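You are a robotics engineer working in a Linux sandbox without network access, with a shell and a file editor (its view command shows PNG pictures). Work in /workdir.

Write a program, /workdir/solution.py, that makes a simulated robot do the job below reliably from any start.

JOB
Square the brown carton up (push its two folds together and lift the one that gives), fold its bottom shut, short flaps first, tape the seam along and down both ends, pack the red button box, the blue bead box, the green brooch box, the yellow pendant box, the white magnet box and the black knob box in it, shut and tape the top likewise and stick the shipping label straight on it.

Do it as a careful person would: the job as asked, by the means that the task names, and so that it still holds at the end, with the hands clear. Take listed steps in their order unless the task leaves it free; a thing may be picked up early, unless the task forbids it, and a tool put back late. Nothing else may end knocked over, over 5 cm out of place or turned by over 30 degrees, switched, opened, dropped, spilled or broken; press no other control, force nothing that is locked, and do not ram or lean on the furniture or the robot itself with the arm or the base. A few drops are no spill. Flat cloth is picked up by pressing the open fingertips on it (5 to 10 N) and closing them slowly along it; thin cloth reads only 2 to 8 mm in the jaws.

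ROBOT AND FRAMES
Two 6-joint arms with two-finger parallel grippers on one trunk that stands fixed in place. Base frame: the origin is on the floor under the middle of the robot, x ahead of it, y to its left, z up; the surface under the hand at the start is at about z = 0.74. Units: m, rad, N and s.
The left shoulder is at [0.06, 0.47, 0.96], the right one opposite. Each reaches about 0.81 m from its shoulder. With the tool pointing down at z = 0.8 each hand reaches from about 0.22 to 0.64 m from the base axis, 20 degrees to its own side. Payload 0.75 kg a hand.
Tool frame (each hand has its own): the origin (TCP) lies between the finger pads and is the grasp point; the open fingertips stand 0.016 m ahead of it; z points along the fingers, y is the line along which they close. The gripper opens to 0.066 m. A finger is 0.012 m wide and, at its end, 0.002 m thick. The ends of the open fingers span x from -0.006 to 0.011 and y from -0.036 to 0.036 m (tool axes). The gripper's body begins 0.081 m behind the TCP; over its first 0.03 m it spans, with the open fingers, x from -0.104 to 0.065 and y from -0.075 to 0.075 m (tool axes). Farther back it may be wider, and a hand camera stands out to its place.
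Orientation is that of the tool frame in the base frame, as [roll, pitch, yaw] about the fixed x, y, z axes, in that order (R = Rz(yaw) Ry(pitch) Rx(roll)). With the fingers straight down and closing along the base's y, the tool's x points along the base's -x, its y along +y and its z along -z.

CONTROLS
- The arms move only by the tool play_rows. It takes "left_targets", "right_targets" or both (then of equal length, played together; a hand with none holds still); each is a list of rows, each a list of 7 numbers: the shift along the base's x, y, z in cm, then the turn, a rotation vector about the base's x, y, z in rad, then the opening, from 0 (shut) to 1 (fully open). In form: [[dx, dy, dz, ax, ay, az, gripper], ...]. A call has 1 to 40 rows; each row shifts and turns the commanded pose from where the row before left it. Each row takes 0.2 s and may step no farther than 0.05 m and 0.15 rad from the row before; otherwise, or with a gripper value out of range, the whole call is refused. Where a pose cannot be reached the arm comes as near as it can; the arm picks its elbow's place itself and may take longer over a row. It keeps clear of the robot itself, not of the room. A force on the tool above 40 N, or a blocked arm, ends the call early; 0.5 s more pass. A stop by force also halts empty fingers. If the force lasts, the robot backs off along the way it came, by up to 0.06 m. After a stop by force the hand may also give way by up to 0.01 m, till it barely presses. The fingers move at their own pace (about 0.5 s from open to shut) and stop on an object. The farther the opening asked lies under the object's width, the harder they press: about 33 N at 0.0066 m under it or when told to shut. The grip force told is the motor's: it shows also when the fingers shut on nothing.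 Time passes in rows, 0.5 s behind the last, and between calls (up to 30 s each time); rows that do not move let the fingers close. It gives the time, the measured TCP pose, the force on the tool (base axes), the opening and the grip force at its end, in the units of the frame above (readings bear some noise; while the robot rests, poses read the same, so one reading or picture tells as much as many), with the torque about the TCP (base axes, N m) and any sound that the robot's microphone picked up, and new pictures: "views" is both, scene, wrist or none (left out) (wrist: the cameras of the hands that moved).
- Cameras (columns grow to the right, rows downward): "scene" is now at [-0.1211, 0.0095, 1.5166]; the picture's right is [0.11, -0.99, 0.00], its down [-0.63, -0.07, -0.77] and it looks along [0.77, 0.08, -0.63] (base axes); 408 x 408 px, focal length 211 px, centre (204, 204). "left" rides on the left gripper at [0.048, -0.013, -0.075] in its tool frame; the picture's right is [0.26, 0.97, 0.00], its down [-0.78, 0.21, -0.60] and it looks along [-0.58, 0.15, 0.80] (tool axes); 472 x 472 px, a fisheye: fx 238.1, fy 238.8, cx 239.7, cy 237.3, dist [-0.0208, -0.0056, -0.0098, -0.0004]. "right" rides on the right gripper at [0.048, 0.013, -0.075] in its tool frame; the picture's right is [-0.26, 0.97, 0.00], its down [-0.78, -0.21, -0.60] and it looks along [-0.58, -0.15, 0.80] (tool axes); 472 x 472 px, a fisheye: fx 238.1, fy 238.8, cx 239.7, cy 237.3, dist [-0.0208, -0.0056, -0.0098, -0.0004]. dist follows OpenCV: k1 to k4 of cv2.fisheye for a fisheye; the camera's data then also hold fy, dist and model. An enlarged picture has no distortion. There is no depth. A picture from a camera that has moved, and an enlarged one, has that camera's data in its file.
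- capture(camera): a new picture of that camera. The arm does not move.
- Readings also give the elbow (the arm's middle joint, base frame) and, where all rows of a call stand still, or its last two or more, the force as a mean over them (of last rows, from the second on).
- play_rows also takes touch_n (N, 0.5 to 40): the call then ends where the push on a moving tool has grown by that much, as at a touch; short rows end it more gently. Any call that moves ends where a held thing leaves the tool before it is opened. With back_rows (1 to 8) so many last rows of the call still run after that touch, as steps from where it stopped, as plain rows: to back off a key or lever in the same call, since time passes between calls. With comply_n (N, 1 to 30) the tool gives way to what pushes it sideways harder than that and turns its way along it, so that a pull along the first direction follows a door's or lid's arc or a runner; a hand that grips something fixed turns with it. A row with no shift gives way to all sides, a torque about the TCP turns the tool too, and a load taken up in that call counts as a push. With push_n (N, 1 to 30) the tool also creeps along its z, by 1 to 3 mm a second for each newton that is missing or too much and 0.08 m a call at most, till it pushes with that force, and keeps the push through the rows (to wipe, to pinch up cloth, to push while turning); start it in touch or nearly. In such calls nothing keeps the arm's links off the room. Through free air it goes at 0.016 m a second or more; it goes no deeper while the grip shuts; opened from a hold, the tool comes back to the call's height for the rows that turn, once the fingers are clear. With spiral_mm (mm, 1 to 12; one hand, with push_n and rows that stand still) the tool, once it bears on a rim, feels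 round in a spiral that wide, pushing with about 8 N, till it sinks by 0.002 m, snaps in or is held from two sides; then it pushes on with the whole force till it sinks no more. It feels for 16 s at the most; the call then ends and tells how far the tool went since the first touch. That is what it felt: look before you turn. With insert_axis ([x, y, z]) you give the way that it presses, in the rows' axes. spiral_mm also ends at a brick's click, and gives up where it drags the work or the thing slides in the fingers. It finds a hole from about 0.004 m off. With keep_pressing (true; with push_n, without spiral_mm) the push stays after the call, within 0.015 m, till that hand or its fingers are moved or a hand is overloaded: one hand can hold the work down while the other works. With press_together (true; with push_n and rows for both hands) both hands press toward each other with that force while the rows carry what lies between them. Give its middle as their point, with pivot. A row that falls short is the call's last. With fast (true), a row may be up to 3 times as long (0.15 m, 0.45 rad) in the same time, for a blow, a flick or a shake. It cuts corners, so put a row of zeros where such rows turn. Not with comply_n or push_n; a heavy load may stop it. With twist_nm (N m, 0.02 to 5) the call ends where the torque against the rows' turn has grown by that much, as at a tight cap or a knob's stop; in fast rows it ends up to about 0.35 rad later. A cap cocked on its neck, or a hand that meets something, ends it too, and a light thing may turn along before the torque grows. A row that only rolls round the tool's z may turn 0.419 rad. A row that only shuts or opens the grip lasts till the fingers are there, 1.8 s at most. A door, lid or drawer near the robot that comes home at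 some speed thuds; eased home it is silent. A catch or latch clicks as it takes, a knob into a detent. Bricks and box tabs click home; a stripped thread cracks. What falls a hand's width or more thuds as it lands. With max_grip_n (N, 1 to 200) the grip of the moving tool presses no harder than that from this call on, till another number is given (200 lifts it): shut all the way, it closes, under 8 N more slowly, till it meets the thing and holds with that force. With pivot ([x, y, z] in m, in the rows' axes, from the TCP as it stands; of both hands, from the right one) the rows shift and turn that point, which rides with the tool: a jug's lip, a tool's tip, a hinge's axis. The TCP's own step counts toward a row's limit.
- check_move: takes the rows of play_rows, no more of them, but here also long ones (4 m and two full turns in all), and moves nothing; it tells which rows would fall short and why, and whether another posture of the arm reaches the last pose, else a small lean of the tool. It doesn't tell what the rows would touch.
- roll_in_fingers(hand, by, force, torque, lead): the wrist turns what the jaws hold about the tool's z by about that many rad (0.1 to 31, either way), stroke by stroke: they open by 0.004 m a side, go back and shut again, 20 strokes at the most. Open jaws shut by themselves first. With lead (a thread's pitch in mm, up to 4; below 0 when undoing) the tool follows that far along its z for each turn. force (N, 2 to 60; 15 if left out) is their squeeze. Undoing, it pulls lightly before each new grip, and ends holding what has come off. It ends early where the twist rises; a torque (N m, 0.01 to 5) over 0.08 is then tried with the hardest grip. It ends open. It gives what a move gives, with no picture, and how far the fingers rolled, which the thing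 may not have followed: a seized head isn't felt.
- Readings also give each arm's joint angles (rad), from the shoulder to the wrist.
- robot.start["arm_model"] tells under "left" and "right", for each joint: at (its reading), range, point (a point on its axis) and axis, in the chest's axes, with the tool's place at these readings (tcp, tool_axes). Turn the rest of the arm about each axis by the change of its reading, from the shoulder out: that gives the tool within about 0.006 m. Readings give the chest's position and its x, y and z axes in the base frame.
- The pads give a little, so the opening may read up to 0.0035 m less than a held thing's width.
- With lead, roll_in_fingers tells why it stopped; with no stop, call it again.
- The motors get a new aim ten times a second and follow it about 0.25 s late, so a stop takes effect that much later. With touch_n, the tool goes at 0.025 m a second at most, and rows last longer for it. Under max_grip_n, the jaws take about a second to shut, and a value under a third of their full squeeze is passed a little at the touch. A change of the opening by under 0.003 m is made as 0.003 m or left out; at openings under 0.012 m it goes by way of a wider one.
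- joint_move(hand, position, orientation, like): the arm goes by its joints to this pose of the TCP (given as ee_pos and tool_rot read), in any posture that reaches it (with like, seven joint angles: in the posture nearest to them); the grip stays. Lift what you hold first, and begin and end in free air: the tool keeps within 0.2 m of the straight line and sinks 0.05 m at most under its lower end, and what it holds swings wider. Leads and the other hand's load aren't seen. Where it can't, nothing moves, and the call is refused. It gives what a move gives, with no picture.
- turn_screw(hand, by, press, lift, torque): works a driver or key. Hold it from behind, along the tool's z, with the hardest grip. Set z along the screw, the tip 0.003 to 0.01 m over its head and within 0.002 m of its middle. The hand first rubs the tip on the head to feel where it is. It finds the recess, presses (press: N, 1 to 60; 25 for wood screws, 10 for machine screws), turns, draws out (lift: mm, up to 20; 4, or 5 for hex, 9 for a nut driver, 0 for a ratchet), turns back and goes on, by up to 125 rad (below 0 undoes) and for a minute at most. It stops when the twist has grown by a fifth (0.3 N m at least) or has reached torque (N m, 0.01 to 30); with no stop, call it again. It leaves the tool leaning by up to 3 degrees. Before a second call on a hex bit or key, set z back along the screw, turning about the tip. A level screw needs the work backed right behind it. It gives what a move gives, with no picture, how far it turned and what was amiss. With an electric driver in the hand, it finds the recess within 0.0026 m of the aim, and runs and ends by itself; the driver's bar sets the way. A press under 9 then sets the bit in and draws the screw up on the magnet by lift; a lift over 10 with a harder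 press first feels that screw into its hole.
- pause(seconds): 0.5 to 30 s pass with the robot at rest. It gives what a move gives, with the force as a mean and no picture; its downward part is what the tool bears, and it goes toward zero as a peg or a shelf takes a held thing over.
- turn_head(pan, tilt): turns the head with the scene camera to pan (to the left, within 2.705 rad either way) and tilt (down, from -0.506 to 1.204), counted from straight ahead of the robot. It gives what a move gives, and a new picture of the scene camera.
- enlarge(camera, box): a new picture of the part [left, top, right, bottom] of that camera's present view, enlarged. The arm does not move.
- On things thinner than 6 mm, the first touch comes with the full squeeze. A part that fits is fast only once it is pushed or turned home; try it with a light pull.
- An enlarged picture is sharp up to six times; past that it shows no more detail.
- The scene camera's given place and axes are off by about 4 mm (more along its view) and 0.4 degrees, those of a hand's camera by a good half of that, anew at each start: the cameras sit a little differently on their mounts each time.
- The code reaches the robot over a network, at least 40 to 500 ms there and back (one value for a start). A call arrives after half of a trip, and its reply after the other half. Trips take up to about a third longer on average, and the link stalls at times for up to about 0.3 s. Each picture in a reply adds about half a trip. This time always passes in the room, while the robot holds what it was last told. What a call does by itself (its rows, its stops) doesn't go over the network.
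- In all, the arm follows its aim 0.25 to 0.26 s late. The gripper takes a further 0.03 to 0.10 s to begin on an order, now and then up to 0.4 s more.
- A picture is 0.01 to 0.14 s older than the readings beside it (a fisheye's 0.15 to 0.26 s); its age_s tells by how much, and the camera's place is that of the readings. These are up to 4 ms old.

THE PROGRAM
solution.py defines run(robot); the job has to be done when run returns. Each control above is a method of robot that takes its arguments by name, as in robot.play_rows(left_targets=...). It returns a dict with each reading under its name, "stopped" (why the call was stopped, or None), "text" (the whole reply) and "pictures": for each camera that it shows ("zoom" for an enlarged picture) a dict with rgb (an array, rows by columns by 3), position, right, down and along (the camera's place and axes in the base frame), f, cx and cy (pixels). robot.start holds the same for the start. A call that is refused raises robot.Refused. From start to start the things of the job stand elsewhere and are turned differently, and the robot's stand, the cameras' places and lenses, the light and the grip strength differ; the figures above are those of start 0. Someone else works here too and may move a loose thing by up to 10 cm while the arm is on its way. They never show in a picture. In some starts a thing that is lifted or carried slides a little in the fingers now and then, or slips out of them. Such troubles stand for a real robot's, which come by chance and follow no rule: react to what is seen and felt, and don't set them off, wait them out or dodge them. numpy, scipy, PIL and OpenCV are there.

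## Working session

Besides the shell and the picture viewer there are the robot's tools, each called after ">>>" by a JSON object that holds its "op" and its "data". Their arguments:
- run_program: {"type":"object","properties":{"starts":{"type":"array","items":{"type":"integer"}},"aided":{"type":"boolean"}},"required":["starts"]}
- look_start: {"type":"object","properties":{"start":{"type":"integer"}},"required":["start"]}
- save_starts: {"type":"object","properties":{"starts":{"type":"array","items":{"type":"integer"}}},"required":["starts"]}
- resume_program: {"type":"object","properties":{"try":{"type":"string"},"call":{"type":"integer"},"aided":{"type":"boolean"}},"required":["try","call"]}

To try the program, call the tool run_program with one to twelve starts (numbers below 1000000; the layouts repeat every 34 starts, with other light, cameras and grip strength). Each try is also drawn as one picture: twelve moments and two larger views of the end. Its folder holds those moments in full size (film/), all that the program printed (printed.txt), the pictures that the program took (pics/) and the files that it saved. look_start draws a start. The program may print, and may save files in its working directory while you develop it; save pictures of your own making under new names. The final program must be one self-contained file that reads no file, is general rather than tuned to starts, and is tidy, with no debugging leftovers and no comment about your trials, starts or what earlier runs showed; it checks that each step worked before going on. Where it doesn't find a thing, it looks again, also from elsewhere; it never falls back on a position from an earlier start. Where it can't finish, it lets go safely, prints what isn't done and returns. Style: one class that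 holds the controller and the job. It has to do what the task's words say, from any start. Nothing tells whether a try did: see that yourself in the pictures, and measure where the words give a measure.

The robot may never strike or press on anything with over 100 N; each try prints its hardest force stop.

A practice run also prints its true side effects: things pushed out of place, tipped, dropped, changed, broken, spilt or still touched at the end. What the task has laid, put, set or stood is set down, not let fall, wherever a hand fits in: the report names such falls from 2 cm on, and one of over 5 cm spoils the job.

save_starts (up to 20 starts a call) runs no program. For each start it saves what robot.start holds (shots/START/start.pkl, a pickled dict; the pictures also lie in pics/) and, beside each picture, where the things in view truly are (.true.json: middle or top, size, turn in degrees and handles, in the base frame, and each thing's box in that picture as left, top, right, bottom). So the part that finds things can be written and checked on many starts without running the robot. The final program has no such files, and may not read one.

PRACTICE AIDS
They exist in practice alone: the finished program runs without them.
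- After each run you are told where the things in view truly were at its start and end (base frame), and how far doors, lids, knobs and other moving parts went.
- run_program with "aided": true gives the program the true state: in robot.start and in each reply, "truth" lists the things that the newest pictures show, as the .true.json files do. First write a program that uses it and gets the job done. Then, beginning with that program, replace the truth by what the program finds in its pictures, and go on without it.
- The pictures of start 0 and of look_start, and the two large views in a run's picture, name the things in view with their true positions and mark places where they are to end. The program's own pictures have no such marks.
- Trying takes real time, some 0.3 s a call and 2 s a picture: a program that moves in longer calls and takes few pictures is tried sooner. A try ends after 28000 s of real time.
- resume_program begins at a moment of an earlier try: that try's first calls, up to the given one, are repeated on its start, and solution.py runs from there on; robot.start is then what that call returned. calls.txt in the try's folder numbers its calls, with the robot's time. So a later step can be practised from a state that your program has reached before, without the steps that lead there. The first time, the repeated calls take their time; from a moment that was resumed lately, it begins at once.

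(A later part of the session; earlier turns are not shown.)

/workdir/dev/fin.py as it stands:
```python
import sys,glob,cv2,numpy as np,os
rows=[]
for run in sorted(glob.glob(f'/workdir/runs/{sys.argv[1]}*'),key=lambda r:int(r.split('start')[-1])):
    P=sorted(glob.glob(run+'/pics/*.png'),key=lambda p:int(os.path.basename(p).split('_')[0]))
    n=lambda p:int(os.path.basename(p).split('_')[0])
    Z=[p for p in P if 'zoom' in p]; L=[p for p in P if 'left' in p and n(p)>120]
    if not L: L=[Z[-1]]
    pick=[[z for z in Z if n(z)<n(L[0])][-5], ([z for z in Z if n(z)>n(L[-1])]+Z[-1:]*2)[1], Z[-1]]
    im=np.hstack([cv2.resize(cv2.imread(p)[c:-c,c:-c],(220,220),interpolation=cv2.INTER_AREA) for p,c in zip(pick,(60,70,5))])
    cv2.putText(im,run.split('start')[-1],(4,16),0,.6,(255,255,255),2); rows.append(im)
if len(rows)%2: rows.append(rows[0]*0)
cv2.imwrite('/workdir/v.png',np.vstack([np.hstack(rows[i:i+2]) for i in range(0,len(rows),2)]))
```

```bash
cd /workdir && sed -n 1,330p src/f_job.py
```

```text
    # ------------------------------------------------------------ squaring the carton up

    def slide_flat(self, goal):
        """Drag the flat carton under the fingertips till it lies square to the robot at a goal."""
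        def fingers(t, height):
            phi = self.carton.phi + t * (90 - self.carton.phi)
            middle = self.carton.centre + t * (goal - self.carton.centre) + (TABLE + height) * UP
            return [tip_corner(middle + 0.105 * s * level_axes(phi)[0], aim(phi + 90 + 90 * s, 15)) for s in (1, -1)]

        top = WIDTH * sin(self.carton.theta)
        self.approach_carton(lambda: fingers(0, top + 0.075))
        self.arrive(*fingers(0, top + 0.035))
        self.push_both([fingers(t, 0.007) for t in np.linspace(0, 1.08, 5)], step=0.008)
        self.move(*fingers(1, top + 0.075))
        self.find_carton(centre=goal, phi=90, slack=0.04, theta_slack=30 * (top > 0.025))

    def on_folds(self, theta, squeeze, start, goal, lift=0.0, slid=0.0):
        """Waypoints that hold the two folds with the carton opened to an angle.

        The left hand stands on the table till the carton rocks on its lower edge, which keeps
        the push level; from then on the carton slides from a start to a goal."""
        t = np.clip((theta - 68) / 50, slid, 1)
        phi = start.phi + t * (90 - start.phi)
        u = level_axes(phi)[0]
        edge = ((1 - t) * (start.centre + WIDTH / 2 * cos(start.theta) * u) + t * goal - LENGTH / 2 * u
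                + (TABLE + CARD + lift) * UP)
        rock = max(0, theta - 60) / 2
        left = edge + LENGTH * (cos(rock) * u + sin(rock) * UP) - 0.002 * UP
        right = edge + WIDTH * (sin(theta - rock) * UP - cos(theta - rock) * u)
        inward, left_share = unit(right - left), min(squeeze / 2, 0.008 + rock / 5000)
        return (tip_corner(left + left_share * inward, aim(phi + 180, min(45, 15 + 1.5 * rock))),
                tip_corner(right - (squeeze - left_share) * inward, aim(phi, 15 + min(theta, 90) / 3)))

    def crack_open(self, goal, aim_off):
        """Push the folds together and lift the right one; if the carton gives, open it all the way."""
        def fingers(squeeze, lift=0.0):
            left, right = self.on_folds(self.carton.theta, squeeze, self.carton, goal, lift)
            return (left[0] + 0.004 * (squeeze < 0) * UP, *left[1:]), (right[0] + aim_off * UP, *right[1:])

        self.approach_carton(lambda: fingers(-0.024, 0.07))
        start = self.carton
        self.arrive(*fingers(-0.024, 0.016))
        for squeeze in (-0.021, -0.014, -0.008, -0.003):
            self.move(*fingers(squeeze), step=0.006, touching=(LEFT,))
        with suppress(RuntimeError):
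            self.push(*fingers(0.014), step=0.004)
            self.push_both([self.on_folds(start.theta + more, squeeze, start, goal)
                            for more, squeeze in ((8, 0.026), (18, 0.03), (28, 0.026))], step=0.008)
        left, right = (position + axes @ vec(-0.006, 0, 0.016) for position, axes in map(self.pose, SIDE))
        theta = np.degrees(np.arcsin(np.clip((right[2] - TABLE - CARD) / WIDTH, 0, 1)))
        centre = left - (LENGTH + WIDTH * cos(theta)) / 2 * level_axes(start.phi)[0]
        self.find_carton(centre=centre * vec(1, 1, 0), theta=theta, theta_slack=90)
        if self.carton.theta > start.theta + 18:
            self.overbend(start, goal)
        else:
            self.move_both([self.on_folds(theta, -0.03, start, goal, lift) for lift in (0.005, 0.07)], step=0.012)

    def overbend(self, start, goal):
        """Bend the creases well past square, so that the carton springs back to just short of square."""
        with suppress(RuntimeError):
            self.push_both([self.on_folds(theta, 0.022, start, goal)
                            for theta in np.linspace(self.carton.theta + 10, 133, 10)])
        self.reading = self.robot.pause(seconds=6)
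        self.push_both([self.on_folds(theta, 0.012, start, goal, slid=1) for theta in (120, 105, 90)])
        self.move_both([self.on_folds(90, squeeze, start, goal, lift, 1)
                        for squeeze, lift in ((-0.08, 0.015), (-0.1, 0.08))])
        self.carton = changed(self.carton, centre=goal, phi=90, theta=80)

    def plan_spots(self):
        """Choose where to work: between the two boards, within easy reach and not too near the table's edge.

        Returns a place for the flat carton, short of the tape roll."""
        left = min(box.centre[1] for box in self.boxes) - 0.055
        right = (self.gun.centre + rot_z(self.gun.phi) @ vec(-0.075, 0.067, 0))[1]
        edge = self.gun.centre[0] - 0.23
        self.spot = vec(np.interp(edge, (0.255, 0.27, 0.31, 0.345), (0.385, 0.4, 0.4, 0.413)),
                        np.clip(-0.005, right + 0.133, left - 0.143), 0)
        self.packing_spot = vec(np.interp(edge, (0.3, 0.345), (0.365, 0.384)), min(0.05, left - 0.125), 0)
        return vec(max(0.345, edge + 0.145), (left + right) / 2, 0)

    def square_up(self):
        flat_place = self.plan_spots()
        goal = vec(0.455, np.clip(0.02, flat_place[1] - 0.04, flat_place[1] + 0.02), 0)
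        aims, slides = [0.0, 0.0015, -0.0015, 0.003, -0.003] * 2, 0
        for _ in range(14):
            # Pictures tell the height of a flat carton's upper fold less well than it is known.
            start = self.carton = changed(self.carton, theta=FLAT) if self.carton.theta < FLAT + 4 else self.carton
            if start.theta > 62:
                return
            astray = max(norm((start.centre - flat_place) * (0.6, 1, 0)) / 0.009, abs(start.phi - 90) / 4)
            if start.theta < 30 and astray > (1 if start.theta < 10 else 3) + slides // 2:
                self.slide_flat(flat_place)
                slides += 1
            elif aims:
                self.crack_open(goal, aims.pop(0))
                self.step_aside(LEFT, RIGHT)
                self.find_carton(slack=0.04, theta_slack=90)
        raise RuntimeError('the carton does not open')

    def stand_up(self):
        """Stand the carton bottom up by its upper flap, which the right hand keeps hold of."""
        def flap_grip(back=0.0, lift=0.0):
            centre, axes, _ = carton_blocks(self.carton)[4 + FAR_FLAP]
            tool = rot_z(self.carton.phi - 90) @ rot_y(-90) @ aim(90, 30)
            return centre + axes @ vec(-0.04, 0.008, 0) - back * tool[:, 2] + lift * UP, tool, 0.6

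        if self.carton.stance != LYING:
            return
        self.square_up()
        self.approach_carton(lambda: (None, flap_grip(0.07, 0.03)))
        self.arrive(right=flap_grip(0.055))
        self.arrive(right=flap_grip())
        self.pinch_card(RIGHT)
        carton, (grip, tool, _) = self.carton, flap_grip()
        lever = grip - carton.centre - (TABLE + CARD + WIDTH / 2 * sin(carton.theta)) * UP

        def raised(t, lift):
            swing = rot_y(90 * t) @ rot_z(t * (90 - carton.phi))
            height = TABLE + WIDTH / 2 * cos(90 * t) + (FLAP + HEIGHT / 2) * sin(90 * t) + lift
            return carton.centre + t * (self.spot - carton.centre) + height * UP + swing @ lever, swing @ tool, 0

        self.carton = changed(carton, stance=INVERTED, centre=self.spot, phi=90)
        self.move(right=[raised(t, 0.025 * min(1, 3 * t)) for t in np.arange(1, 7) / 6], step=0.015)
        self.push(right=raised(1, 0.002), step=0.008)
        # A new grip lets the carton settle, in case it has slid in the fingers.
        self.grip(RIGHT, 0.3)
        self.pinch_card(RIGHT)
        self.push(right=(self.pose(RIGHT)[0] - 0.002 * UP, None, None))
        self.find_carton(slack=0.03, theta_slack=12)

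    # ------------------------------------------------------------ shutting an end

    def holds_card(self, hand):
        return 0.001 < self.width(hand) < 0.012

    def pinch_card(self, hand):
        self.grip(hand, 0)
        if not self.holds_card(hand):
            raise RuntimeError(f'the {hand} hand missed the flap')

    def on_flap(self, flap, angle, radius, off, aside=0.0):
        """The point at a radius from a flap's hinge and `off` its outer face, were it folded in by an angle."""
        u, v = level_axes(self.carton.phi)
        out, along = ((-v, u), (u, v), (v, u), (-u, v))[flap]
        hinge = (self.carton.centre + ((LENGTH if flap % 2 else WIDTH) - CARD) / 2 * out
                 + (RIM[self.carton.stance] - flap % 2 * CARD) * UP)
        return (hinge + aside * along + radius * (cos(angle) * UP - sin(angle) * out)
                + (CARD + off) * (cos(angle) * out + sin(angle) * UP))

    def crease_left_flap(self):
        """With the far flap held, bend the left flap far in; that also pushes the carton square.

        The push is high up and close to the held wall, so that the flap gives before the walls do."""
        v = level_axes(self.carton.phi)[1]
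        skew = max(0, WIDTH * cos(self.carton.theta))
        far_wall = carton_blocks(self.carton)[FAR_FLAP][0] * vec(1, 1, 0)
        self.carton = squared = changed(self.carton, centre=far_wall - (WIDTH + CARD) / 2 * v, theta=90)
        aside = (self.pose(RIGHT)[0] - squared.centre) @ v - np.clip(0.6 * skew, 0.016, 0.035)

        def fingers(angle, radius, off=0.0):
            return tip(self.on_flap(LEFT_FLAP, angle, radius, off, aside), aim(self.carton.phi + 205, 45), 0)

        self.travel(left=fingers(0, 0.12, 0.04))
        self.arrive(left=fingers(0, 0.062, 0.03))
        self.push(left=[fingers(angle, np.interp(angle, (65, 108), (0.062, 0.044))) for angle in range(0, 109, 12)],
                  step=0.008, hold=5)
        self.move(left=[fingers(angle, 0.045, 0.01) for angle in (75, 45)] + [fingers(10, 0.12, 0.03)])
        near, _, far, right = squared.flaps
        self.find_carton(flaps=[near, 55, far, right], theta_slack=20, flap_slack=30)
        if self.carton.flaps[LEFT_FLAP] < 47 or norm(self.carton.centre - squared.centre) > 0.02:
            raise RuntimeError('the left flap does not fold')

    def short_flaps_held(self):
        """Judged by three angles together, as the far flap then points at the camera and shades the others."""
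        _, left, far, right = self.carton.flaps
        return far > 36 and left + far + right > 170

    def fold_flaps(self):
        """With the far flap held, fold the short flaps down and lay the far flap over them.

        The left hand grips the near flap so deep that its inner finger holds the left flap down,
        and leans it over both short flaps while the right hand goes from the right to the far flap.
        The right hand then holds the carton down, as it may cling to the left hand's finger."""
        if not self.holds_card(RIGHT):
            self.straighten_flaps()
        self.crease_left_flap()
        phi, rest = self.carton.phi, min(15, self.carton.flaps[NEAR_FLAP])
        u, v = level_axes(phi)
        hinge = self.on_flap(NEAR_FLAP, 0, 0, -CARD)
        grip, tool, _ = tip(hinge + 0.068 * u + 0.002 * (UP - v), aim(phi + 180, 47), 0)
        edge = grip + FLAP * (cos(rest) * UP + sin(rest) * v)
        self.arrive(left=(edge + 0.035 * UP + 0.03 * u, tool, 0.6))
        self.push(left=[(edge - 0.018 * UP + 0.02 * u, None, 0.6), (grip + 0.05 * UP + 0.015 * u, None, 0.5)])
        if self.short_by(LEFT) > 0.012:
            raise RuntimeError('the left hand does not get over the near flap')
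        self.push(left=[(grip + 0.025 * UP, None, 0.45), (grip, None, 0.45)])
        self.pinch_card(LEFT)
        self.withdraw(RIGHT, 0.6)

        def near(angle):
            swing = turned(np.radians(angle) * u)
            return hinge + swing @ (grip - hinge), swing @ tool, 0

        def right(angle, radius, off=0.0, aside=-0.025):
            return tip(self.on_flap(RIGHT_FLAP, angle, radius, off + 0.003, aside), aim(phi, 45), 0.4)

        def far(angle, radius, off=0.0):
            flare = FLAP * sin(max(0, -angle))
            return tip(self.on_flap(FAR_FLAP, max(0, angle), radius, off + flare + 0.004, -0.048), aim(phi, 45), 0)

        self.travel(right=right(0, 0.12, 0.04))
        self.arrive(right=right(0, 0.055, 0.025))
        self.push(right=[right(angle, 0.055 - min(angle, 75) / 4400) for angle in range(0, 106, 15)]
                  + [right(105, 0.038, 0, 0.015)])
        self.push(left=[near(angle) for angle in np.linspace(10, 44, 5)])
        self.move(right=[right(60, 0.05, 0.02, 0.015), right(20, 0.09, 0.04, 0.015)], step=0.015)
        behind = far(min(rest, 0), 0.055, 0.022)
        self.arrive(right=[(behind[0] + lift * UP - back * u, *behind[1:])
                           for lift, back in ((0.065, 0.09), (0.045, 0.03), (0, 0))])
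        self.push(right=[far(angle, 0.055 - max(angle, 0) / 9000) for angle in np.linspace(min(rest, 0), 100, 10)])
        felt_down = self.short_by(RIGHT) < 0.021
        self.push(left=[near(angle) for angle in (38, 30, 20)])
        self.grip(LEFT, 0.4)
        self.move(left=(near(20)[0] + turned(np.radians(20) * u) @ (0.1 * UP + 0.04 * u), None, None))
        self.move(right=[far(angle, 0.05, 0.005) for angle in (75, 45, 25)] + [far(15, 0.1, 0.03)])
        self.carton = changed(self.carton, flaps=[20, 85, 47, 85])
        self.step_aside(LEFT, RIGHT)
        self.find_carton(flap_slack=50)
        if not (self.short_flaps_held() or felt_down and self.carton.flaps[LEFT_FLAP] > 65):
            raise RuntimeError('the far flap does not stay over the short flaps')

    def carton_at(self, spot, phi, leeway):
        return norm(self.carton.centre - spot) < 0.015 * leeway and abs(self.carton.phi - phi) < 5 * leeway

    def shift_carton(self, spot, phi, leeway=1):
        """Slide the standing carton to a spot and turn it, as far at a time as the hands reach.

        They hold two opposite corners, or the short flaps while the top is open."""
        def fingers(t, off, lift=0.0):
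            heading = self.carton.phi + t * (phi - self.carton.phi)
            u, v = level_axes(heading)
            middle = (self.carton.centre + t * (spot - self.carton.centre)
                      + (RIM[self.carton.stance] - 0.032 + lift) * UP)
            if top_open:
                return [(middle + s * LENGTH / 2 * u - 0.02 * v + (0.08 + lift) * UP,
                         aim(heading - 90, 20 + 80 * stretch), 0.7 * (off > 0)) for s in (1, -1)]
            corner = (LENGTH / 2 + lift) * u + WIDTH / 2 * diagonal * v + (off - 0.033) * unit(u + diagonal * v)
            return [tip(middle + s * corner,
                        turned(stretch * vec(-s, -1, 0)) @ aim(heading + 90 + 90 * s - 45 * diagonal, 25), 1)
                    for s in (1, -1)]

        def within_reach(t):
            return all(self.ease_at(hand, *place[:2]) > least
                       for off, lift, least in ((0, 0, 0.2), (0.035, 0, 0), (0.04, 0.04, 0.2))
                       for hand, place in zip(SIDE, fingers(t, off, lift)))

        top_open = self.carton.stance == UPRIGHT and max(self.carton.flaps) < 15
        for _ in range(5):
            if self.carton_at(spot, phi, leeway):
                return
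            ways = []
            for stretch, diagonal in product((0, 0.25), (1, -1)):
                ways.append((list(takewhile(within_reach, np.linspace(0, 1, 9))), stretch, diagonal))
            way, stretch, diagonal = max(ways, key=lambda entry: len(entry[0]))
            if len(way) < 2:
                break
            self.approach_carton(lambda: fingers(0, 0.04, 0.04))
            self.arrive(*fingers(0, 0.03))
            self.push_both([fingers(t, -0.004) for t in 3 * top_open * [0] + way])
            self.move_both([fingers(way[-1], 0.035), fingers(way[-1], 0.04, 0.04)])
            self.carton = changed(self.carton, centre=self.carton.centre + way[-1] * (spot - self.carton.centre),
                                  phi=self.carton.phi + way[-1] * (phi - self.carton.phi))
            self.step_aside(LEFT, RIGHT)
            self.find_carton()
        raise RuntimeError('the carton does not go to its place')

    def shut_end(self):
        """Fold the short flaps in, turn the carton for taping and crease both long flaps down.

        The far one goes first, so that the hand on it keeps the carton from sliding."""
        def fingers(angle, radius, off=0.0):
            phi = self.carton.phi
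            return (tip(self.on_flap(FAR_FLAP, angle, radius, off, 0.005), aim(phi + 135, 47), 0),
                    tip(self.on_flap(NEAR_FLAP, angle, radius, off, -0.005), aim(phi - 55, 45), 0))

        if not self.short_flaps_held():
            self.fold_flaps()
        self.shift_carton(self.spot, TAPING_HEADING)
        self.approach_carton(lambda: fingers(10, 0.11, 0.04))
        self.arrive(*fingers(10, 0.055, 0.02))
        far, near = zip(*[fingers(angle, 0.055 - angle / 6400) for angle in range(15, 91, 15)],
                        fingers(90, 0.041, -0.008))
        self.push(left=list(far))
        self.push(right=list(near), hold=10)
        self.move_both([fingers(75, 0.045), fingers(55, 0.05), fingers(35, 0.06, 0.02), fingers(20, 0.09, 0.05)],
                       step=0.015)
        self.carton = changed(self.carton, flaps=[47, 87, 47, 87])
        self.step_aside(LEFT, RIGHT)
        self.find_carton(flap_slack=35)
        if min(self.carton.flaps[NEAR_FLAP], self.carton.flaps[FAR_FLAP]) < 36:
            raise RuntimeError('the long flaps do not fold')

    # ------------------------------------------------------------ taping

    def holding_gun(self, origin, axes):
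        """Waypoint that puts the held gun at a place."""
        tool = axes @ self.held_gun.axes.T
        return origin - tool @ self.held_gun.origin, tool, 0

    def fetch_gun(self):
        def handle(back):
            grip = self.gun.centre + axes_of(self.gun) @ GUN_GRIP
            tool = max((axes_of(self.gun) @ aim(0, lean, 180) for lean in (GUN_LEAN[self.carton.stance], 20)),
                       key=lambda axes: min(0.4, self.ease_at(RIGHT, grip, axes)))
            return grip - back * tool[:, 2], tool, 0.7

        if self.held_gun:
            self.return_gun()
        if self.gun_home:
            self.recover_gun()
        self.shift_carton(self.spot, TAPING_HEADING, 1.5)
        self.approach(self.gun, RIGHT, lambda: handle(0.07))
        self.grip_gun(*handle(0))
        self.gun_home = self.gun_home or changed(self.gun)
        self.travel(right=[(handle(0)[0] + 0.09 * UP, handle(0)[1], 0), *self.gun_swing()])

    def grip_gun(self, position, tool, opening):
        self.arrive(right=(position - 0.05 * tool[:, 2], tool, opening))
        self.arrive(right=(position, tool, opening), step=0.012)
        self.grip(RIGHT, 0)
```

```bash
cd /workdir && sed -n 330,620p src/f_job.py
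```

```text
        self.grip(RIGHT, 0)
        if not 0.018 < self.width(RIGHT) < 0.034:
            raise RuntimeError('the hand missed the handle of the tape gun')
        position, tool = self.pose(RIGHT)
        self.note_held_gun(SimpleNamespace(origin=(self.gun.centre - position) @ tool, axes=tool.T @ axes_of(self.gun)))

    def plan_regrip(self):
        """A grip on the fallen gun's handle, and the same with the gun on its board, righted as far as can be."""
        def waypoint(gun, grip):
            return gun.centre + axes_of(gun) @ vec(-0.06, GUN_GRIP[1], 0), axes_of(gun) @ grip, 0.8

        def fits(gun, grip):
            return self.fitness(RIGHT, waypoint(gun, grip), obstacles + blocks_of(gun)[1:]) > 0.5

        obstacles, home = self.obstacles(but=self.gun), self.gun_home
        grips = [rot_x(side) @ aim(0, lean, flip)
                 for lean, side, flip in product((35, 15, 55, -5, -25), range(0, 360, 90), (180, 0))]
        grips = [grip for grip in grips if fits(self.gun, grip)]
        for roll, turn in product((0, 35, -35, 105, -105, 180), (0, 30, -30, 60, -60, 150, -150, 180)):
            goal = resting(changed(home, centre=home.centre + vec(-0.025, 0.01, 0), phi=home.phi + turn,
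                                   rest=rot_x(roll)), BOARD)
            if gap_between(blocks_of(goal), obstacles) > 0.01:
                for grip in (grip for grip in grips if fits(goal, grip)):
                    return waypoint(self.gun, grip), waypoint(goal, grip), goal
        return None

    def recover_gun(self):
        """Bring the fallen gun back to its board and roll it right side up there, a part of the way with each grip.

        Its nose sags in such a grip, so it is lifted high and laid down nose first."""
        for _ in range(6):
            if self.gun.lost_at is not None:
                self.find_fallen(self.gun, RIGHT)
            if (norm(self.gun.centre - self.gun_home.centre) < 0.07
                    and norm(turn_of(axes_of(self.gun) @ axes_of(self.gun_home).T)) < 0.6):
                return
            if not self.plan_regrip():
                self.shift_carton(self.packing_spot, 90)
            if not (plan := self.plan_regrip()):
                break
            (start, tool, opening), (end, end_tool, _), goal = plan
            self.travel(right=(start - 0.07 * tool[:, 2], tool, opening))
            self.gun.lost_at = self.gun.centre
            self.grip_gun(start, tool, opening)
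            self.move(right=(start + 0.17 * UP + 0.04 * self.inward(RIGHT), None, None))
            self.travel(right=(end + 0.17 * UP + 0.06 * axes_of(goal)[:, 0], end_tool, 0))
            self.push(right=[(end + lift * UP, None, None) for lift in (0.06, 0.004)])
            self.gun = changed(goal, lost_at=goal.centre)
            self.note_held_gun(None)
            self.withdraw(RIGHT, 1, 0.1)
            self.move(right=(self.arms[RIGHT].position + 0.08 * UP, None, None))
        raise RuntimeError('the tape gun has slipped out and cannot be taken up again')

    def settle_gun(self):
        """If the gun has sagged in the fingers, push it back with the left hand while it hangs nose down."""
        wanted = GUN_LEAN[self.carton.stance]
        grip = vec(0.4, -0.03, 1.19)

        def finger(off):
            return tip(grip + rot_z(55) @ vec(0.02 + off, -0.024, -0.108), aim(-100, 60), 0)

        for further in (0.0, 0.006, 0.012, None):
            self.find_held_gun()
            if np.degrees(np.arcsin(self.held_gun.axes[2, 0])) < wanted + 6:
                return
            if further is not None:
                self.travel(right=(grip, aim(55, 90 - wanted), 0))
                self.travel(left=finger(0.08))
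                self.push(left=finger(-further), step=0.008, hold=1)
                self.move(left=finger(0.08))
                self.travel(right=self.gun_swing()[1])
        raise RuntimeError('the tape gun sits askew in the hand')

    def gun_swing(self):
        """Waypoints on which the gun turns between lying level and hanging nose down."""
        y = min(self.gun_home.centre[1], self.spot[1] - 0.25)
        return (vec(0.46, y, 1.0), aim(45, 45, -80), 0), (vec(0.48, y + 0.05, 1.12), aim(55, 65), 0)

    def note_held_gun(self, held):
        arm, self.held_gun = self.arms[RIGHT], held
        arm.laden, arm.load = bool(held), gun_blocks(held.origin, held.axes) if held else []

    def return_gun(self):
        def home(lift):
            return self.holding_gun(self.gun_home.centre + lift * UP, axes_of(self.gun_home) @ rot_y(-3))

        self.travel(right=[*self.gun_swing()[::-1], home(0.09), home(0.02)])
        self.push(right=home(0.002))
        self.gun, self.gun_home = self.gun_home, None
        self.note_held_gun(None)
        self.withdraw(RIGHT, 0.7, 0.045)
        self.move(right=(self.arms[RIGHT].position + 0.06 * UP, None, None))

    def roller_at(self, along, height, tilt, aside=0.0, twist=0.0):
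        """Waypoint that puts the gun's roller over the seam, with the nose down and tilted back.

        A twist tilts the hand farther than the gun, which presses the roller on."""
        u, v = level_axes(self.carton.phi)
        nose = -cos(tilt) * UP - sin(tilt) * u
        axes = np.c_[nose, np.cross(-v, nose), -v]
        position, tool, _ = self.holding_gun(self.on_top(along, aside, height) - axes @ GUN_ROLLER, axes)
        return position, turned(-np.radians(twist) * v) @ tool, 0

    def roll(self, *places):
        self.push(right=[self.roller_at(*place) for place in places], step=0.006, turn=0.06)

    def press_on_wall(self, along, height, tilt, twist, give):
        """Twist the roller onto an end wall till the arm gives by so much; returns the twist that this takes."""
        arm, roller = self.arms[RIGHT], self.held_gun.origin + self.held_gun.axes @ GUN_ROLLER
        for _ in range(3):
            self.roll((along, height, tilt, 0, twist))
            position, tool = self.pose(RIGHT)
            lack = give - abs((arm.position - position + (arm.axes - tool) @ roller) @ level_axes(self.carton.phi)[0])
            if lack < 0.001:
                break
            twist += np.sign(along) * min(4, 700 * lack)
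        return twist

    def on_top(self, along, aside, height):
        u, v = level_axes(self.carton.phi)
        return self.carton.centre + along * u + aside * v + (RIM[self.carton.stance] + 0.003 + height) * UP

    def hold_top(self, along, aside, heading, lean, opening=1):
        tool = aim(self.carton.phi + heading, lean)
        self.travel(left=tip(self.on_top(along, aside, 0.08), tool, opening))
        self.arrive(left=tip(self.on_top(along, aside, 0.06), tool, opening))
        self.push(left=tip(self.on_top(along, aside, -0.011), tool, opening), step=0.008)

    def let_go_of_top(self):
        self.move(left=[(self.arms[LEFT].position + 0.05 * UP, None, None),
                        tip(self.on_top(0.02, 0.15, 0.09), aim(self.carton.phi + 120, 35), 1)])

    def lay_tape(self):
        """Roll one strip up the far end, along the seam and down the near end, and tear it off.

        The left hand holds the carton down, always out of the gun's way. Tape is heard to rip
        off the roll as it is laid, and to snap where it is cut."""
        self.fetch_gun()
        self.settle_gun()
        self.approach_carton(lambda: (None, self.roller_at(-0.15, 0.03, -8, -0.07)))
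        if not self.carton_at(self.spot, TAPING_HEADING, 2):
            raise RuntimeError('the carton has left its place')
        self.find_held_gun()
        self.hold_top(0.07, 0, 180, 30)
        self.carton = changed(self.carton, flaps=[90] * 4)
        # The gun swings in from the wrist; stretched out any farther, the shoulder could not raise it again.
        self.move(right=[self.roller_at(-0.135, -0.02, -1, -0.01), self.roller_at(-0.135, -0.06, -1)], step=0.015)
        self.move(right=self.roller_at(-0.127, -0.049, -2.5), step=0.004)
        self.heard = ''
        twist = self.press_on_wall(-0.088, -0.045, -8, 0, 0.024)
        self.roll((-0.088, -0.032, -8, 0, twist))
        started, self.heard = 'rip' in self.heard, ''
        self.roll((-0.088, -0.004, -8, 0, twist), (-0.09, 0.022, -8))
        self.move(right=self.roller_at(-0.097, 0.018, -8))
        snug = self.width(RIGHT)
        self.roll((-0.097, -0.018, -10, -0.005), (-0.01, -0.018, -12, -0.005))
        # Pressed down, the gun twists and prises the jaws apart, and its roller runs ahead by as much.
        end = 0.093 - 9 * np.clip(self.width(RIGHT) - snug, 0, 0.003)
        self.let_go_of_top()
        self.hold_top(-0.055, 0.057, 102, 47, 0)
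        self.roll((0.05, -0.018, -12, -0.005), (end, -0.018, -5, -0.005))
        self.move(right=[self.roller_at(end, 0.018, -5)] + [self.roller_at(0.105, 0.018, t) for t in (15, 35, 59)])
        self.let_go_of_top()
        with suppress(RuntimeError):
            self.find_held_gun()
        self.find_carton()
        self.hold_top(-0.03, 0.01, 120, 35)
        self.arrive(right=[self.roller_at(0.128, 0.015, 59), self.roller_at(0.128, -0.024, 59)], step=0.008)
        twist = self.press_on_wall(0.109, -0.032, 57, 10, 0.016)
        self.roll((0.109, -0.04, 57, 0, twist))
        whole = 'snap' not in self.heard
        self.roll((0.109, -0.056, 57, 0, twist))
        self.move(right=[self.roller_at(*place) for place in (
            (0.116, -0.054, 57), (0.133, -0.048, 56, -0.03), (0.145, -0.035, 52, -0.09), (0.135, 0.04, 30, -0.13),
            (0.05, 0.1, 0, -0.15))], step=0.015)
        self.let_go_of_top()
        self.travel(right=self.gun_swing()[1])
        self.find_carton()
        if not (started and whole and self.tape_is_on()):
            raise RuntimeError('the tape does not cover the seam and both ends')

    # ------------------------------------------------------------ turning the carton over

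    def roll_over(self, spot, depth, height, overhang, hold_at, **outcome):
        """Lift the carton by its end walls and tip it a quarter turn toward the robot, onto a spot.

        Depth and height include the open flaps, which put its middle `overhang` behind that of the walls.
        The hands turn only till the carton tips on by itself."""
        def fingers(angle, off, lift=0.0):
            t = min(1, angle / 50)
            facing = rot_z((self.carton.phi - 90) * (1 - t))
            start = self.carton.centre + overhang * level_axes(self.carton.phi)[1]
            behind = t * (depth * cos(max(angle, 50)) + height * (1 - sin(max(angle, 50)))) / 2
            middle = (start + t * (spot - start)
                      + vec(behind, 0, TABLE + (depth * sin(angle) + height * cos(angle)) / 2 + lift))
            return [tip(middle + facing @ rot_y(-angle) @ vec(hold_at[0], s * (0.11 + off), hold_at[1]),
                        facing @ rot_y(45 - min(angle, 55)) @ aim(-90 * s, 35, -90 * s), 0) for s in (1, -1)]

        self.approach_carton(lambda: fingers(0, 0.05, 0.04))
        self.arrive(*fingers(0, 0.02))
        self.push(*fingers(0, -0.008), step=0.008, hold=1)
        try:
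            self.push_both([fingers(angle, -0.008, 0.015) for angle in (0, 15, 30, 45, 55)])
            self.push_both([fingers(angle, -0.008, (75 - angle) / 5000) for angle in (60, 70, 80, 90)], step=0.008)
            self.move_both([fingers(90, 0.025), fingers(90, 0.06, 0.06)])
        finally:
            self.carton = changed(self.carton, phi=90, **outcome)
        self.find_carton(slack=0.04, theta_slack=3)

    def lay_on_side(self):
        if self.carton.stance == INVERTED:
            self.shift_carton(self.spot, 90)
            self.roll_over(self.spot, WIDTH, HEIGHT + FLAP + CARD, 0, (0.03, 0.026),
                           stance=LYING, centre=self.spot - vec(FLAP / 2, 0, 0))

    def set_upright(self):
        if self.carton.stance == LYING:
            self.roll_over(self.packing_spot, HEIGHT + FLAP + CARD, WIDTH, FLAP / 2, (-0.004, 0.045),
                           stance=UPRIGHT, centre=self.packing_spot, theta=180 - self.carton.theta, flaps=[0] * 4)

    # ------------------------------------------------------------ packing

    def spread_flaps(self):
        """Bend the long flaps outward to make room for the hand."""
        def fingers(angle, radius, off=0.0):
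            return [tip(self.on_flap(flap, -angle, radius, -2 * CARD - off), aim(self.carton.phi + heading, 30), 0)
                    for flap, heading in ((FAR_FLAP, 180), (NEAR_FLAP, 0))]

        self.shift_carton(self.packing_spot, 90)
        self.approach_carton(lambda: fingers(0, 0.12, 0.018))
        self.arrive(*fingers(0, 0.055, 0.018))
        self.push_both([fingers(angle, 0.055 - angle / 9000) for angle in np.linspace(0, 85, 7)])
        self.move_both([fingers(60, 0.05), fingers(34, 0.05, 0.005), fingers(20, 0.05, 0.02), fingers(0, 0.12, 0.018)])
        self.carton = changed(self.carton, flaps=[-33, 0, -33, 0])
        self.step_aside(LEFT, RIGHT)
        self.find_carton(flap_slack=35)
        if max(self.carton.flaps[NEAR_FLAP], self.carton.flaps[FAR_FLAP]) > -20:
            raise RuntimeError('the long flaps do not stay spread')

    def way_to_box(self, box, heading):
        """Waypoints down to a grip on a box that leans as near a heading as there is room for, or None."""
        headings = sorted((abs(wrap(heading_of(side) - heading - 90)) + 200 * abs(side[2]), heading_of(side) - 90)
                          for side in (*axes_of(box).T, *-axes_of(box).T) if abs(side[2]) < 0.6)
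        obstacles, best, best_fitness = self.obstacles(but=box), None, 0
        for slant, (lean, aside), (_, toward) in product(
                (0, 0.5, 1), ((20, 0), (5, 0), (40, 0), (20, 20), (20, -20)), headings):
            tool = aim(toward, lean) @ rot_x(aside)
            out = unit((1 - slant) * UP - slant * tool[:, 2])
            way = [(box.centre + 0.011 * UP + distance * out, tool, 1) for distance in (0.12, 0.07, 0.035, 0.015, 0)]
            fitness = min(self.fitness(LEFT, waypoint, obstacles) for waypoint in way)
            if fitness > 0.7:
                return way
            if fitness > best_fitness:
                best, best_fitness = way, fitness
        return best

    def pick_box(self, box, heading):
        def way():
            if not (waypoints := self.way_to_box(box, heading)):
                raise RuntimeError(f'the hand cannot get at the {box.name}')
            return waypoints

        box.lost_at = box.centre
        self.approach(box, LEFT, lambda: way()[1])
        high, _, near, _, grip = way()
        self.arrive(left=near)
        self.move(left=grip, step=0.006)
        self.grip(LEFT, 0, force=15)
        self.check_held(box)
        position, tool = self.pose(LEFT)
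        box.lost_at, box.home = None, box.home or (position, tool)
        self.held_box, self.arms[LEFT].load = box, placed(blocks_of(box), -position @ tool, tool.T)
        self.move(left=(high[0], None, None))
        self.check_held(box)

    def check_held(self, box):
        if not 0.028 < self.width(LEFT) < 0.058:
            raise RuntimeError(f'the {box.name} is not in the hand')

    def let_go_of_box(self):
        self.held_box, self.arms[LEFT].load = None, []
        self.grip(LEFT, 1)

    def put_box_back(self):
        position, tool = self.held_box.home
        self.travel(left=(position + 0.07 * UP, tool, None))
        self.push(left=(position + 0.004 * UP, None, None))
        self.held_box.lost_at = position
        self.let_go_of_box()
        self.move(left=(position + 0.1 * UP, None, None))
```

```bash
cd /workdir && cat dev/t10.py && python3 dev/fin.py 100
```

```text
import re,glob,sys,numpy as np
rows=[]
for r in sorted(sum((glob.glob(f'/workdir/runs/{p}*') for p in sys.argv[1:]),[])):
    try: L=open(r+'/log.txt').read().split('\n')
    except: continue
    cur=None; o=[]
    for l in L:
        if re.search(r'LOOK crack_open:\d+/approach',l):
            m=re.search(r'th(\d+) .*err\[\s*(\S+)\s+(\S+)\] (\S+) (\S+)',l)
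            cur=m and dict(th=int(m[1]),ey=int(m[3]),eth=float(m[5]))
        elif cur and re.search(r'crack_open:\d+/push l',l):
            v=[list(map(int,x.split())) for x in re.findall(r'\[([^]]*)\]',l)]; cur.update(z=v[3][2],zc=v[3][2]-v[4][2],sq=v[1][1]-v[4][1],lz=v[0][2])
        elif cur and re.search(r'LOOK crack_open:\d+/find',l) and 'z' in cur:
            m=re.search(r'th(\d+) .*tilt\[\s*\S+\s+\S+\s+(\S+)\]',l)
            if m and cur['th']-cur['eth']<4:
                res='OK' if int(m[1])>20 else 'un' if int(m[2])>15 else '--'
                rows.append((cur['z'],cur['z']-cur['lz'],cur['th'],cur['sq'],res)); o.append(f"th{cur['th']} z{cur['z']-760} sq{cur['sq']} {res}")
    if len(o)>2: print(r[-12:],' | '.join(o))
for k,n in enumerate(('z','z-lz','th','sq')):
    print(n,' '.join(f"{v}:{sum(r[4]=='OK' for r in rows if r[k]==v)}+{sum(r[4]=='un' for r in rows if r[k]==v)}/{sum(r[k]==v for r in rows)}" for v in sorted({r[k] for r in rows})))
```

View /workdir/v.png

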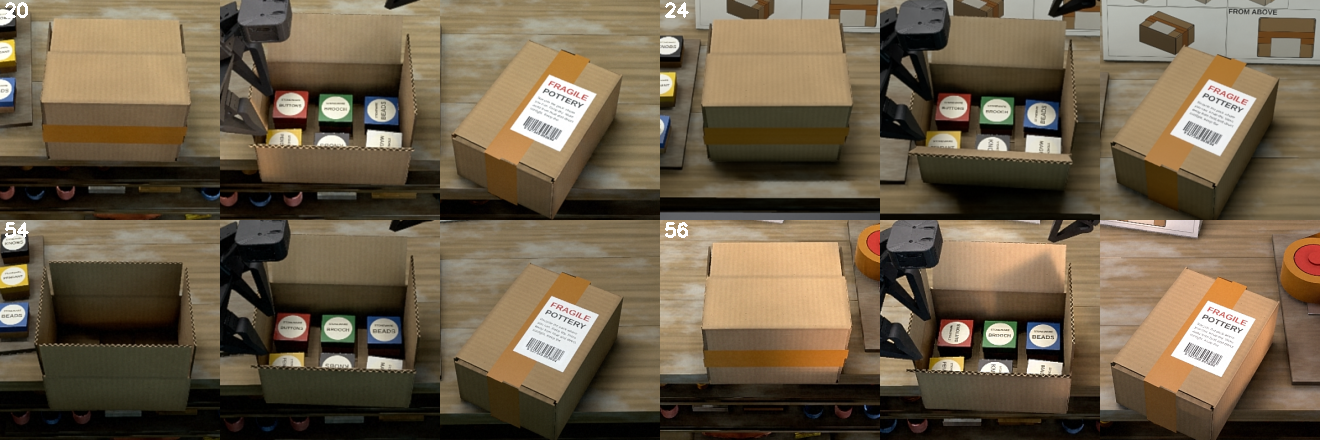

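```bash
cd /workdir && python3 dev/t10.py 09 10; grep -n "crack_open\|slide_flat" runs/100_start20/log.txt | grep -E "LOOK|push l" | cut -c1-230 | head -70
```

```text
090_start102 th4 z9 sq-1 -- | th3 z8 sq4 -- | th2 z0 sq7 OK
090_start106 th4 z6 sq8 -- | th4 z9 sq4 -- | th2 z1 sq8 OK
090_start110 th4 z7 sq0 -- | th4 z10 sq4 -- | th4 z6 sq9 -- | th4 z14 sq-1 -- | th4 z3 sq9 OK
/090_start41 th4 z9 sq2 -- | th3 z4 sq7 -- | th3 z1 sq6 OK
091_start141 th4 z8 sq6 -- | th2 z5 sq8 -- | th2 z0 sq7 un | th3 z8 sq7 -- | th2 z-1 sq8 un | th2 z1 sq6 OK
091_start145 th4 z8 sq7 -- | th4 z9 sq4 -- | th3 z2 sq7 OK
093_start170 th2 z-1 sq8 un | th3 z4 sq7 -- | th2 z-1 sq7 OK
093_start177 th4 z6 sq7 -- | th4 z9 sq2 -- | th4 z6 sq7 -- | th4 z11 sq0 -- | th4 z-1 sq7 un | th3 z5 sq7 -- | th4 z10 sq6 -- | th3 z6 sq7 -- | th2 z3 sq7 OK
093_start179 th4 z8 sq8 -- | th2 z8 sq3 -- | th3 z2 sq7 OK
093_start189 th4 z8 sq5 -- | th2 z-2 sq7 un | th4 z3 sq8 OK
095_start206 th2 z1 sq7 un | th2 z4 sq7 -- | th2 z1 sq8 OK
/100_start20 th2 z3 sq9 -- | th2 z4 sq7 -- | th2 z5 sq7 -- | th2 z6 sq7 -- | th2 z-1 sq6 un | th2 z2 sq7 un | th2 z5 sq8 -- | th2 z1 sq8 OK
z 758:0+1/1 759:1+6/7 760:4+2/6 761:18+1/19 762:15+1/16 763:21+0/22 764:3+0/9 765:0+0/6 766:0+0/6 767:0+0/1 768:0+0/9 769:0+0/6 770:0+0/2 771:0+0/1 774:0+0/1
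z-lz -2:1+0/1 -1:0+1/1 0:0+3/3 1:2+6/8 2:7+0/7 3:17+0/17 4:17+1/18 5:14+0/17 6:2+0/5 7:1+0/10 8:1+0/5 9:0+0/5 10:0+0/9 11:0+0/2 12:0+0/3 16:0+0/1
th 2:53+10/71 3:7+0/15 4:2+1/26
sq -1:0+0/2 0:0+0/3 1:0+0/1 2:0+0/2 3:0+0/1 4:0+0/4 5:0+0/2 6:8+1/11 7:20+6/39 8:26+3/36 9:8+1/11
24:t129   LOOK slide_flat:1194/approach_carton lyi [458 -94] phi88 th2 f[0 0 0 0] q0.24 off [ 1 -2] err[-3  2] -0 0 lyi tf[0 0 0 0] tilt[1 0 1]
28:t136   LOOK slide_flat:1198/find_carton lyi [492 -83] phi90 th2 f[0 0 0 0] q0.23 off [3 0] err[-2  2] 1 0 lyi tf[0 0 0 0] tilt[1 1 1]
30:t138   LOOK crack_open:1223/approach_carton lyi [492 -83] phi90 th2 f[0 0 0 0] q0.25 off [1 0] err[-1  3] 0 0 lyi tf[0 0 0 0] tilt[1 0 1]
37:t148 crack_open:1229/push l[497 110 758] e[ 4 10  2] F[-10  13  10] w52.4 r[ 492 -265  763] e[0 1 1] F[-7 -3  2] w52.9
39:t150   LOOK crack_open:1235/find_carton lyi [490 -89] phi90 th2 f[0 0 0 0] q0.26 off [ 0 -8] err[-4  2] 0 0 lyi tf[0 0 0 0] tilt[1 1 1]
44:t162   LOOK crack_open:1223/approach_carton lyi [490 -88] phi90 th2 f[0 0 0 0] q0.25 off [0 0] err[-4  3] 0 0 lyi tf[0 0 0 0] tilt[1 1 1]
51:t171 crack_open:1229/push l[494  99 758] e[3 4 2] F[-8 10  4] w52.9 r[ 489 -274  764] e[ 0 -3  0] F[-7 -6  2] w52.9
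53:t174   LOOK crack_open:1235/find_carton lyi [491 -92] phi90 th3 f[0 0 0 0] q0.26 off [ 1 -7] err[-2  2] 0 1 lyi tf[0 0 0 0] tilt[1 0 1]
58:t186   LOOK crack_open:1223/approach_carton lyi [492 -92] phi90 th2 f[0 0 0 0] q0.26 off [ 1 -1] err[-2  2] 0 0 lyi tf[0 0 0 0] tilt[1 1 1]
65:t195 crack_open:1229/push l[495  96 758] e[4 5 2] F[-10  10   5] w52.9 r[ 496 -277  765] e[ 3 -2  3] F[-6 -3  3] w52.9
67:t198   LOOK crack_open:1235/find_carton lyi [491 -98] phi90 th3 f[0 0 0 0] q0.26 off [-3 -7] err[-2  3] 0 1 lyi tf[0 0 0 0] tilt[1 1 1]
72:t210   LOOK slide_flat:1194/approach_carton lyi [490 -99] phi90 th2 f[0 0 0 0] q0.26 off [ 0 -1] err[-3  2] -0 0 lyi tf[0 0 0 0] tilt[1 1 1]
77:t217   LOOK slide_flat:1198/find_carton lyi [491 -84] phi89 th2 f[0 0 0 0] q0.24 off [ 2 -1] err[-4  2] 0 0 lyi tf[0 0 0 0] tilt[2 1 1]
79:t219   LOOK crack_open:1223/approach_carton lyi [491 -84] phi89 th2 f[0 0 0 0] q0.25 off [0 0] err[-4  2] 0 0 lyi tf[0 0 0 0] tilt[1 1 1]
86:t229 crack_open:1229/push l[495 101 758] e[2 3 2] F[-10   9   4] w53.2 r[ 488 -271  766] e[-1 -4  0] F[-7 -6  2] w52.9
88:t232   LOOK crack_open:1235/find_carton lyi [491 -91] phi89 th2 f[0 0 0 0] q0.25 off [-2 -7] err[-4  2] 0 0 lyi tf[0 0 0 0] tilt[2 0 1]
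93:t243   LOOK crack_open:1223/approach_carton lyi [491 -91] phi89 th2 f[0 0 0 0] q0.26 off [ 0 -1] err[-4  2] 1 0 lyi tf[0 0 0 0] tilt[1 0 1]
100:t253 crack_open:1229/push l[496  96 758] e[2 3 2] F[-10   9   4] w52.9 r[ 490 -277  759] e[ 2 -3 -1] F[-7 -6  2] w52.9
102:t256   LOOK crack_open:1235/find_carton lyi [523 -67] phi97 th2 f[0 0 0 0] q0.15 off [25 10] err[23 15] 9 0 lyi tf[0 0 0 0] tilt[ 1  4 55]
107:t282   LOOK crack_open:1223/approach_carton lyi [492 -82] phi89 th2 f[0 0 0 0] q0.26 off [1 0] err[-4  2] 0 0 lyi tf[0 0 0 0] tilt[1 0 1]
114:t291 crack_open:1229/push l[500 105 758] e[5 4 2] F[-9  8  4] w52.9 r[ 490 -268  762] e[ 2 -3 -1] F[-8 -5  3] w52.9
116:t294   LOOK crack_open:1235/find_carton lyi [505 -63] phi92 th16 f[0 0 0 0] q0.18 off [5 4] err[8 8] 4 2 lyi tf[0 0 0 0] tilt[ 2  3 28]
121:t320   LOOK crack_open:1223/approach_carton lyi [491 -74] phi89 th2 f[0 0 0 0] q0.26 off [-2  0] err[-4  2] 0 0 lyi tf[0 0 0 0] tilt[1 0 1]
127:t329 crack_open:1229/push l[498 113 758] e[3 4 2] F[-8 10  4] w52.9 r[ 489 -260  765] e[ 1 -4  1] F[-7 -6  2] w52.9
129:t332   LOOK crack_open:1235/find_carton lyi [491 -78] phi89 th2 f[0 0 0 0] q0.27 off [-2 -7] err[-4  2] 0 0 lyi tf[0 0 0 0] tilt[1 0 1]
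134:t343   LOOK crack_open:1223/approach_carton lyi [491 -78] phi89 th2 f[0 0 0 0] q0.26 off [0 0] err[-4  2] 0 0 lyi tf[0 0 0 0] tilt[1 0 1]
141:t352 crack_open:1229/push l[499 110 758] e[5 5 2] F[-11  11   7] w52.4 r[ 489 -264  761] e[ 1 -3  0] F[-8 -4  2] w52.9
143:t355   LOOK crack_open:1235/find_carton lyi [492 -63] phi89 th28 f[0 0 0 0] q0.27 off [-8  3] err[-4  3] 0 -0 lyi tf[0 0 0 0] tilt[1 0 0]
```

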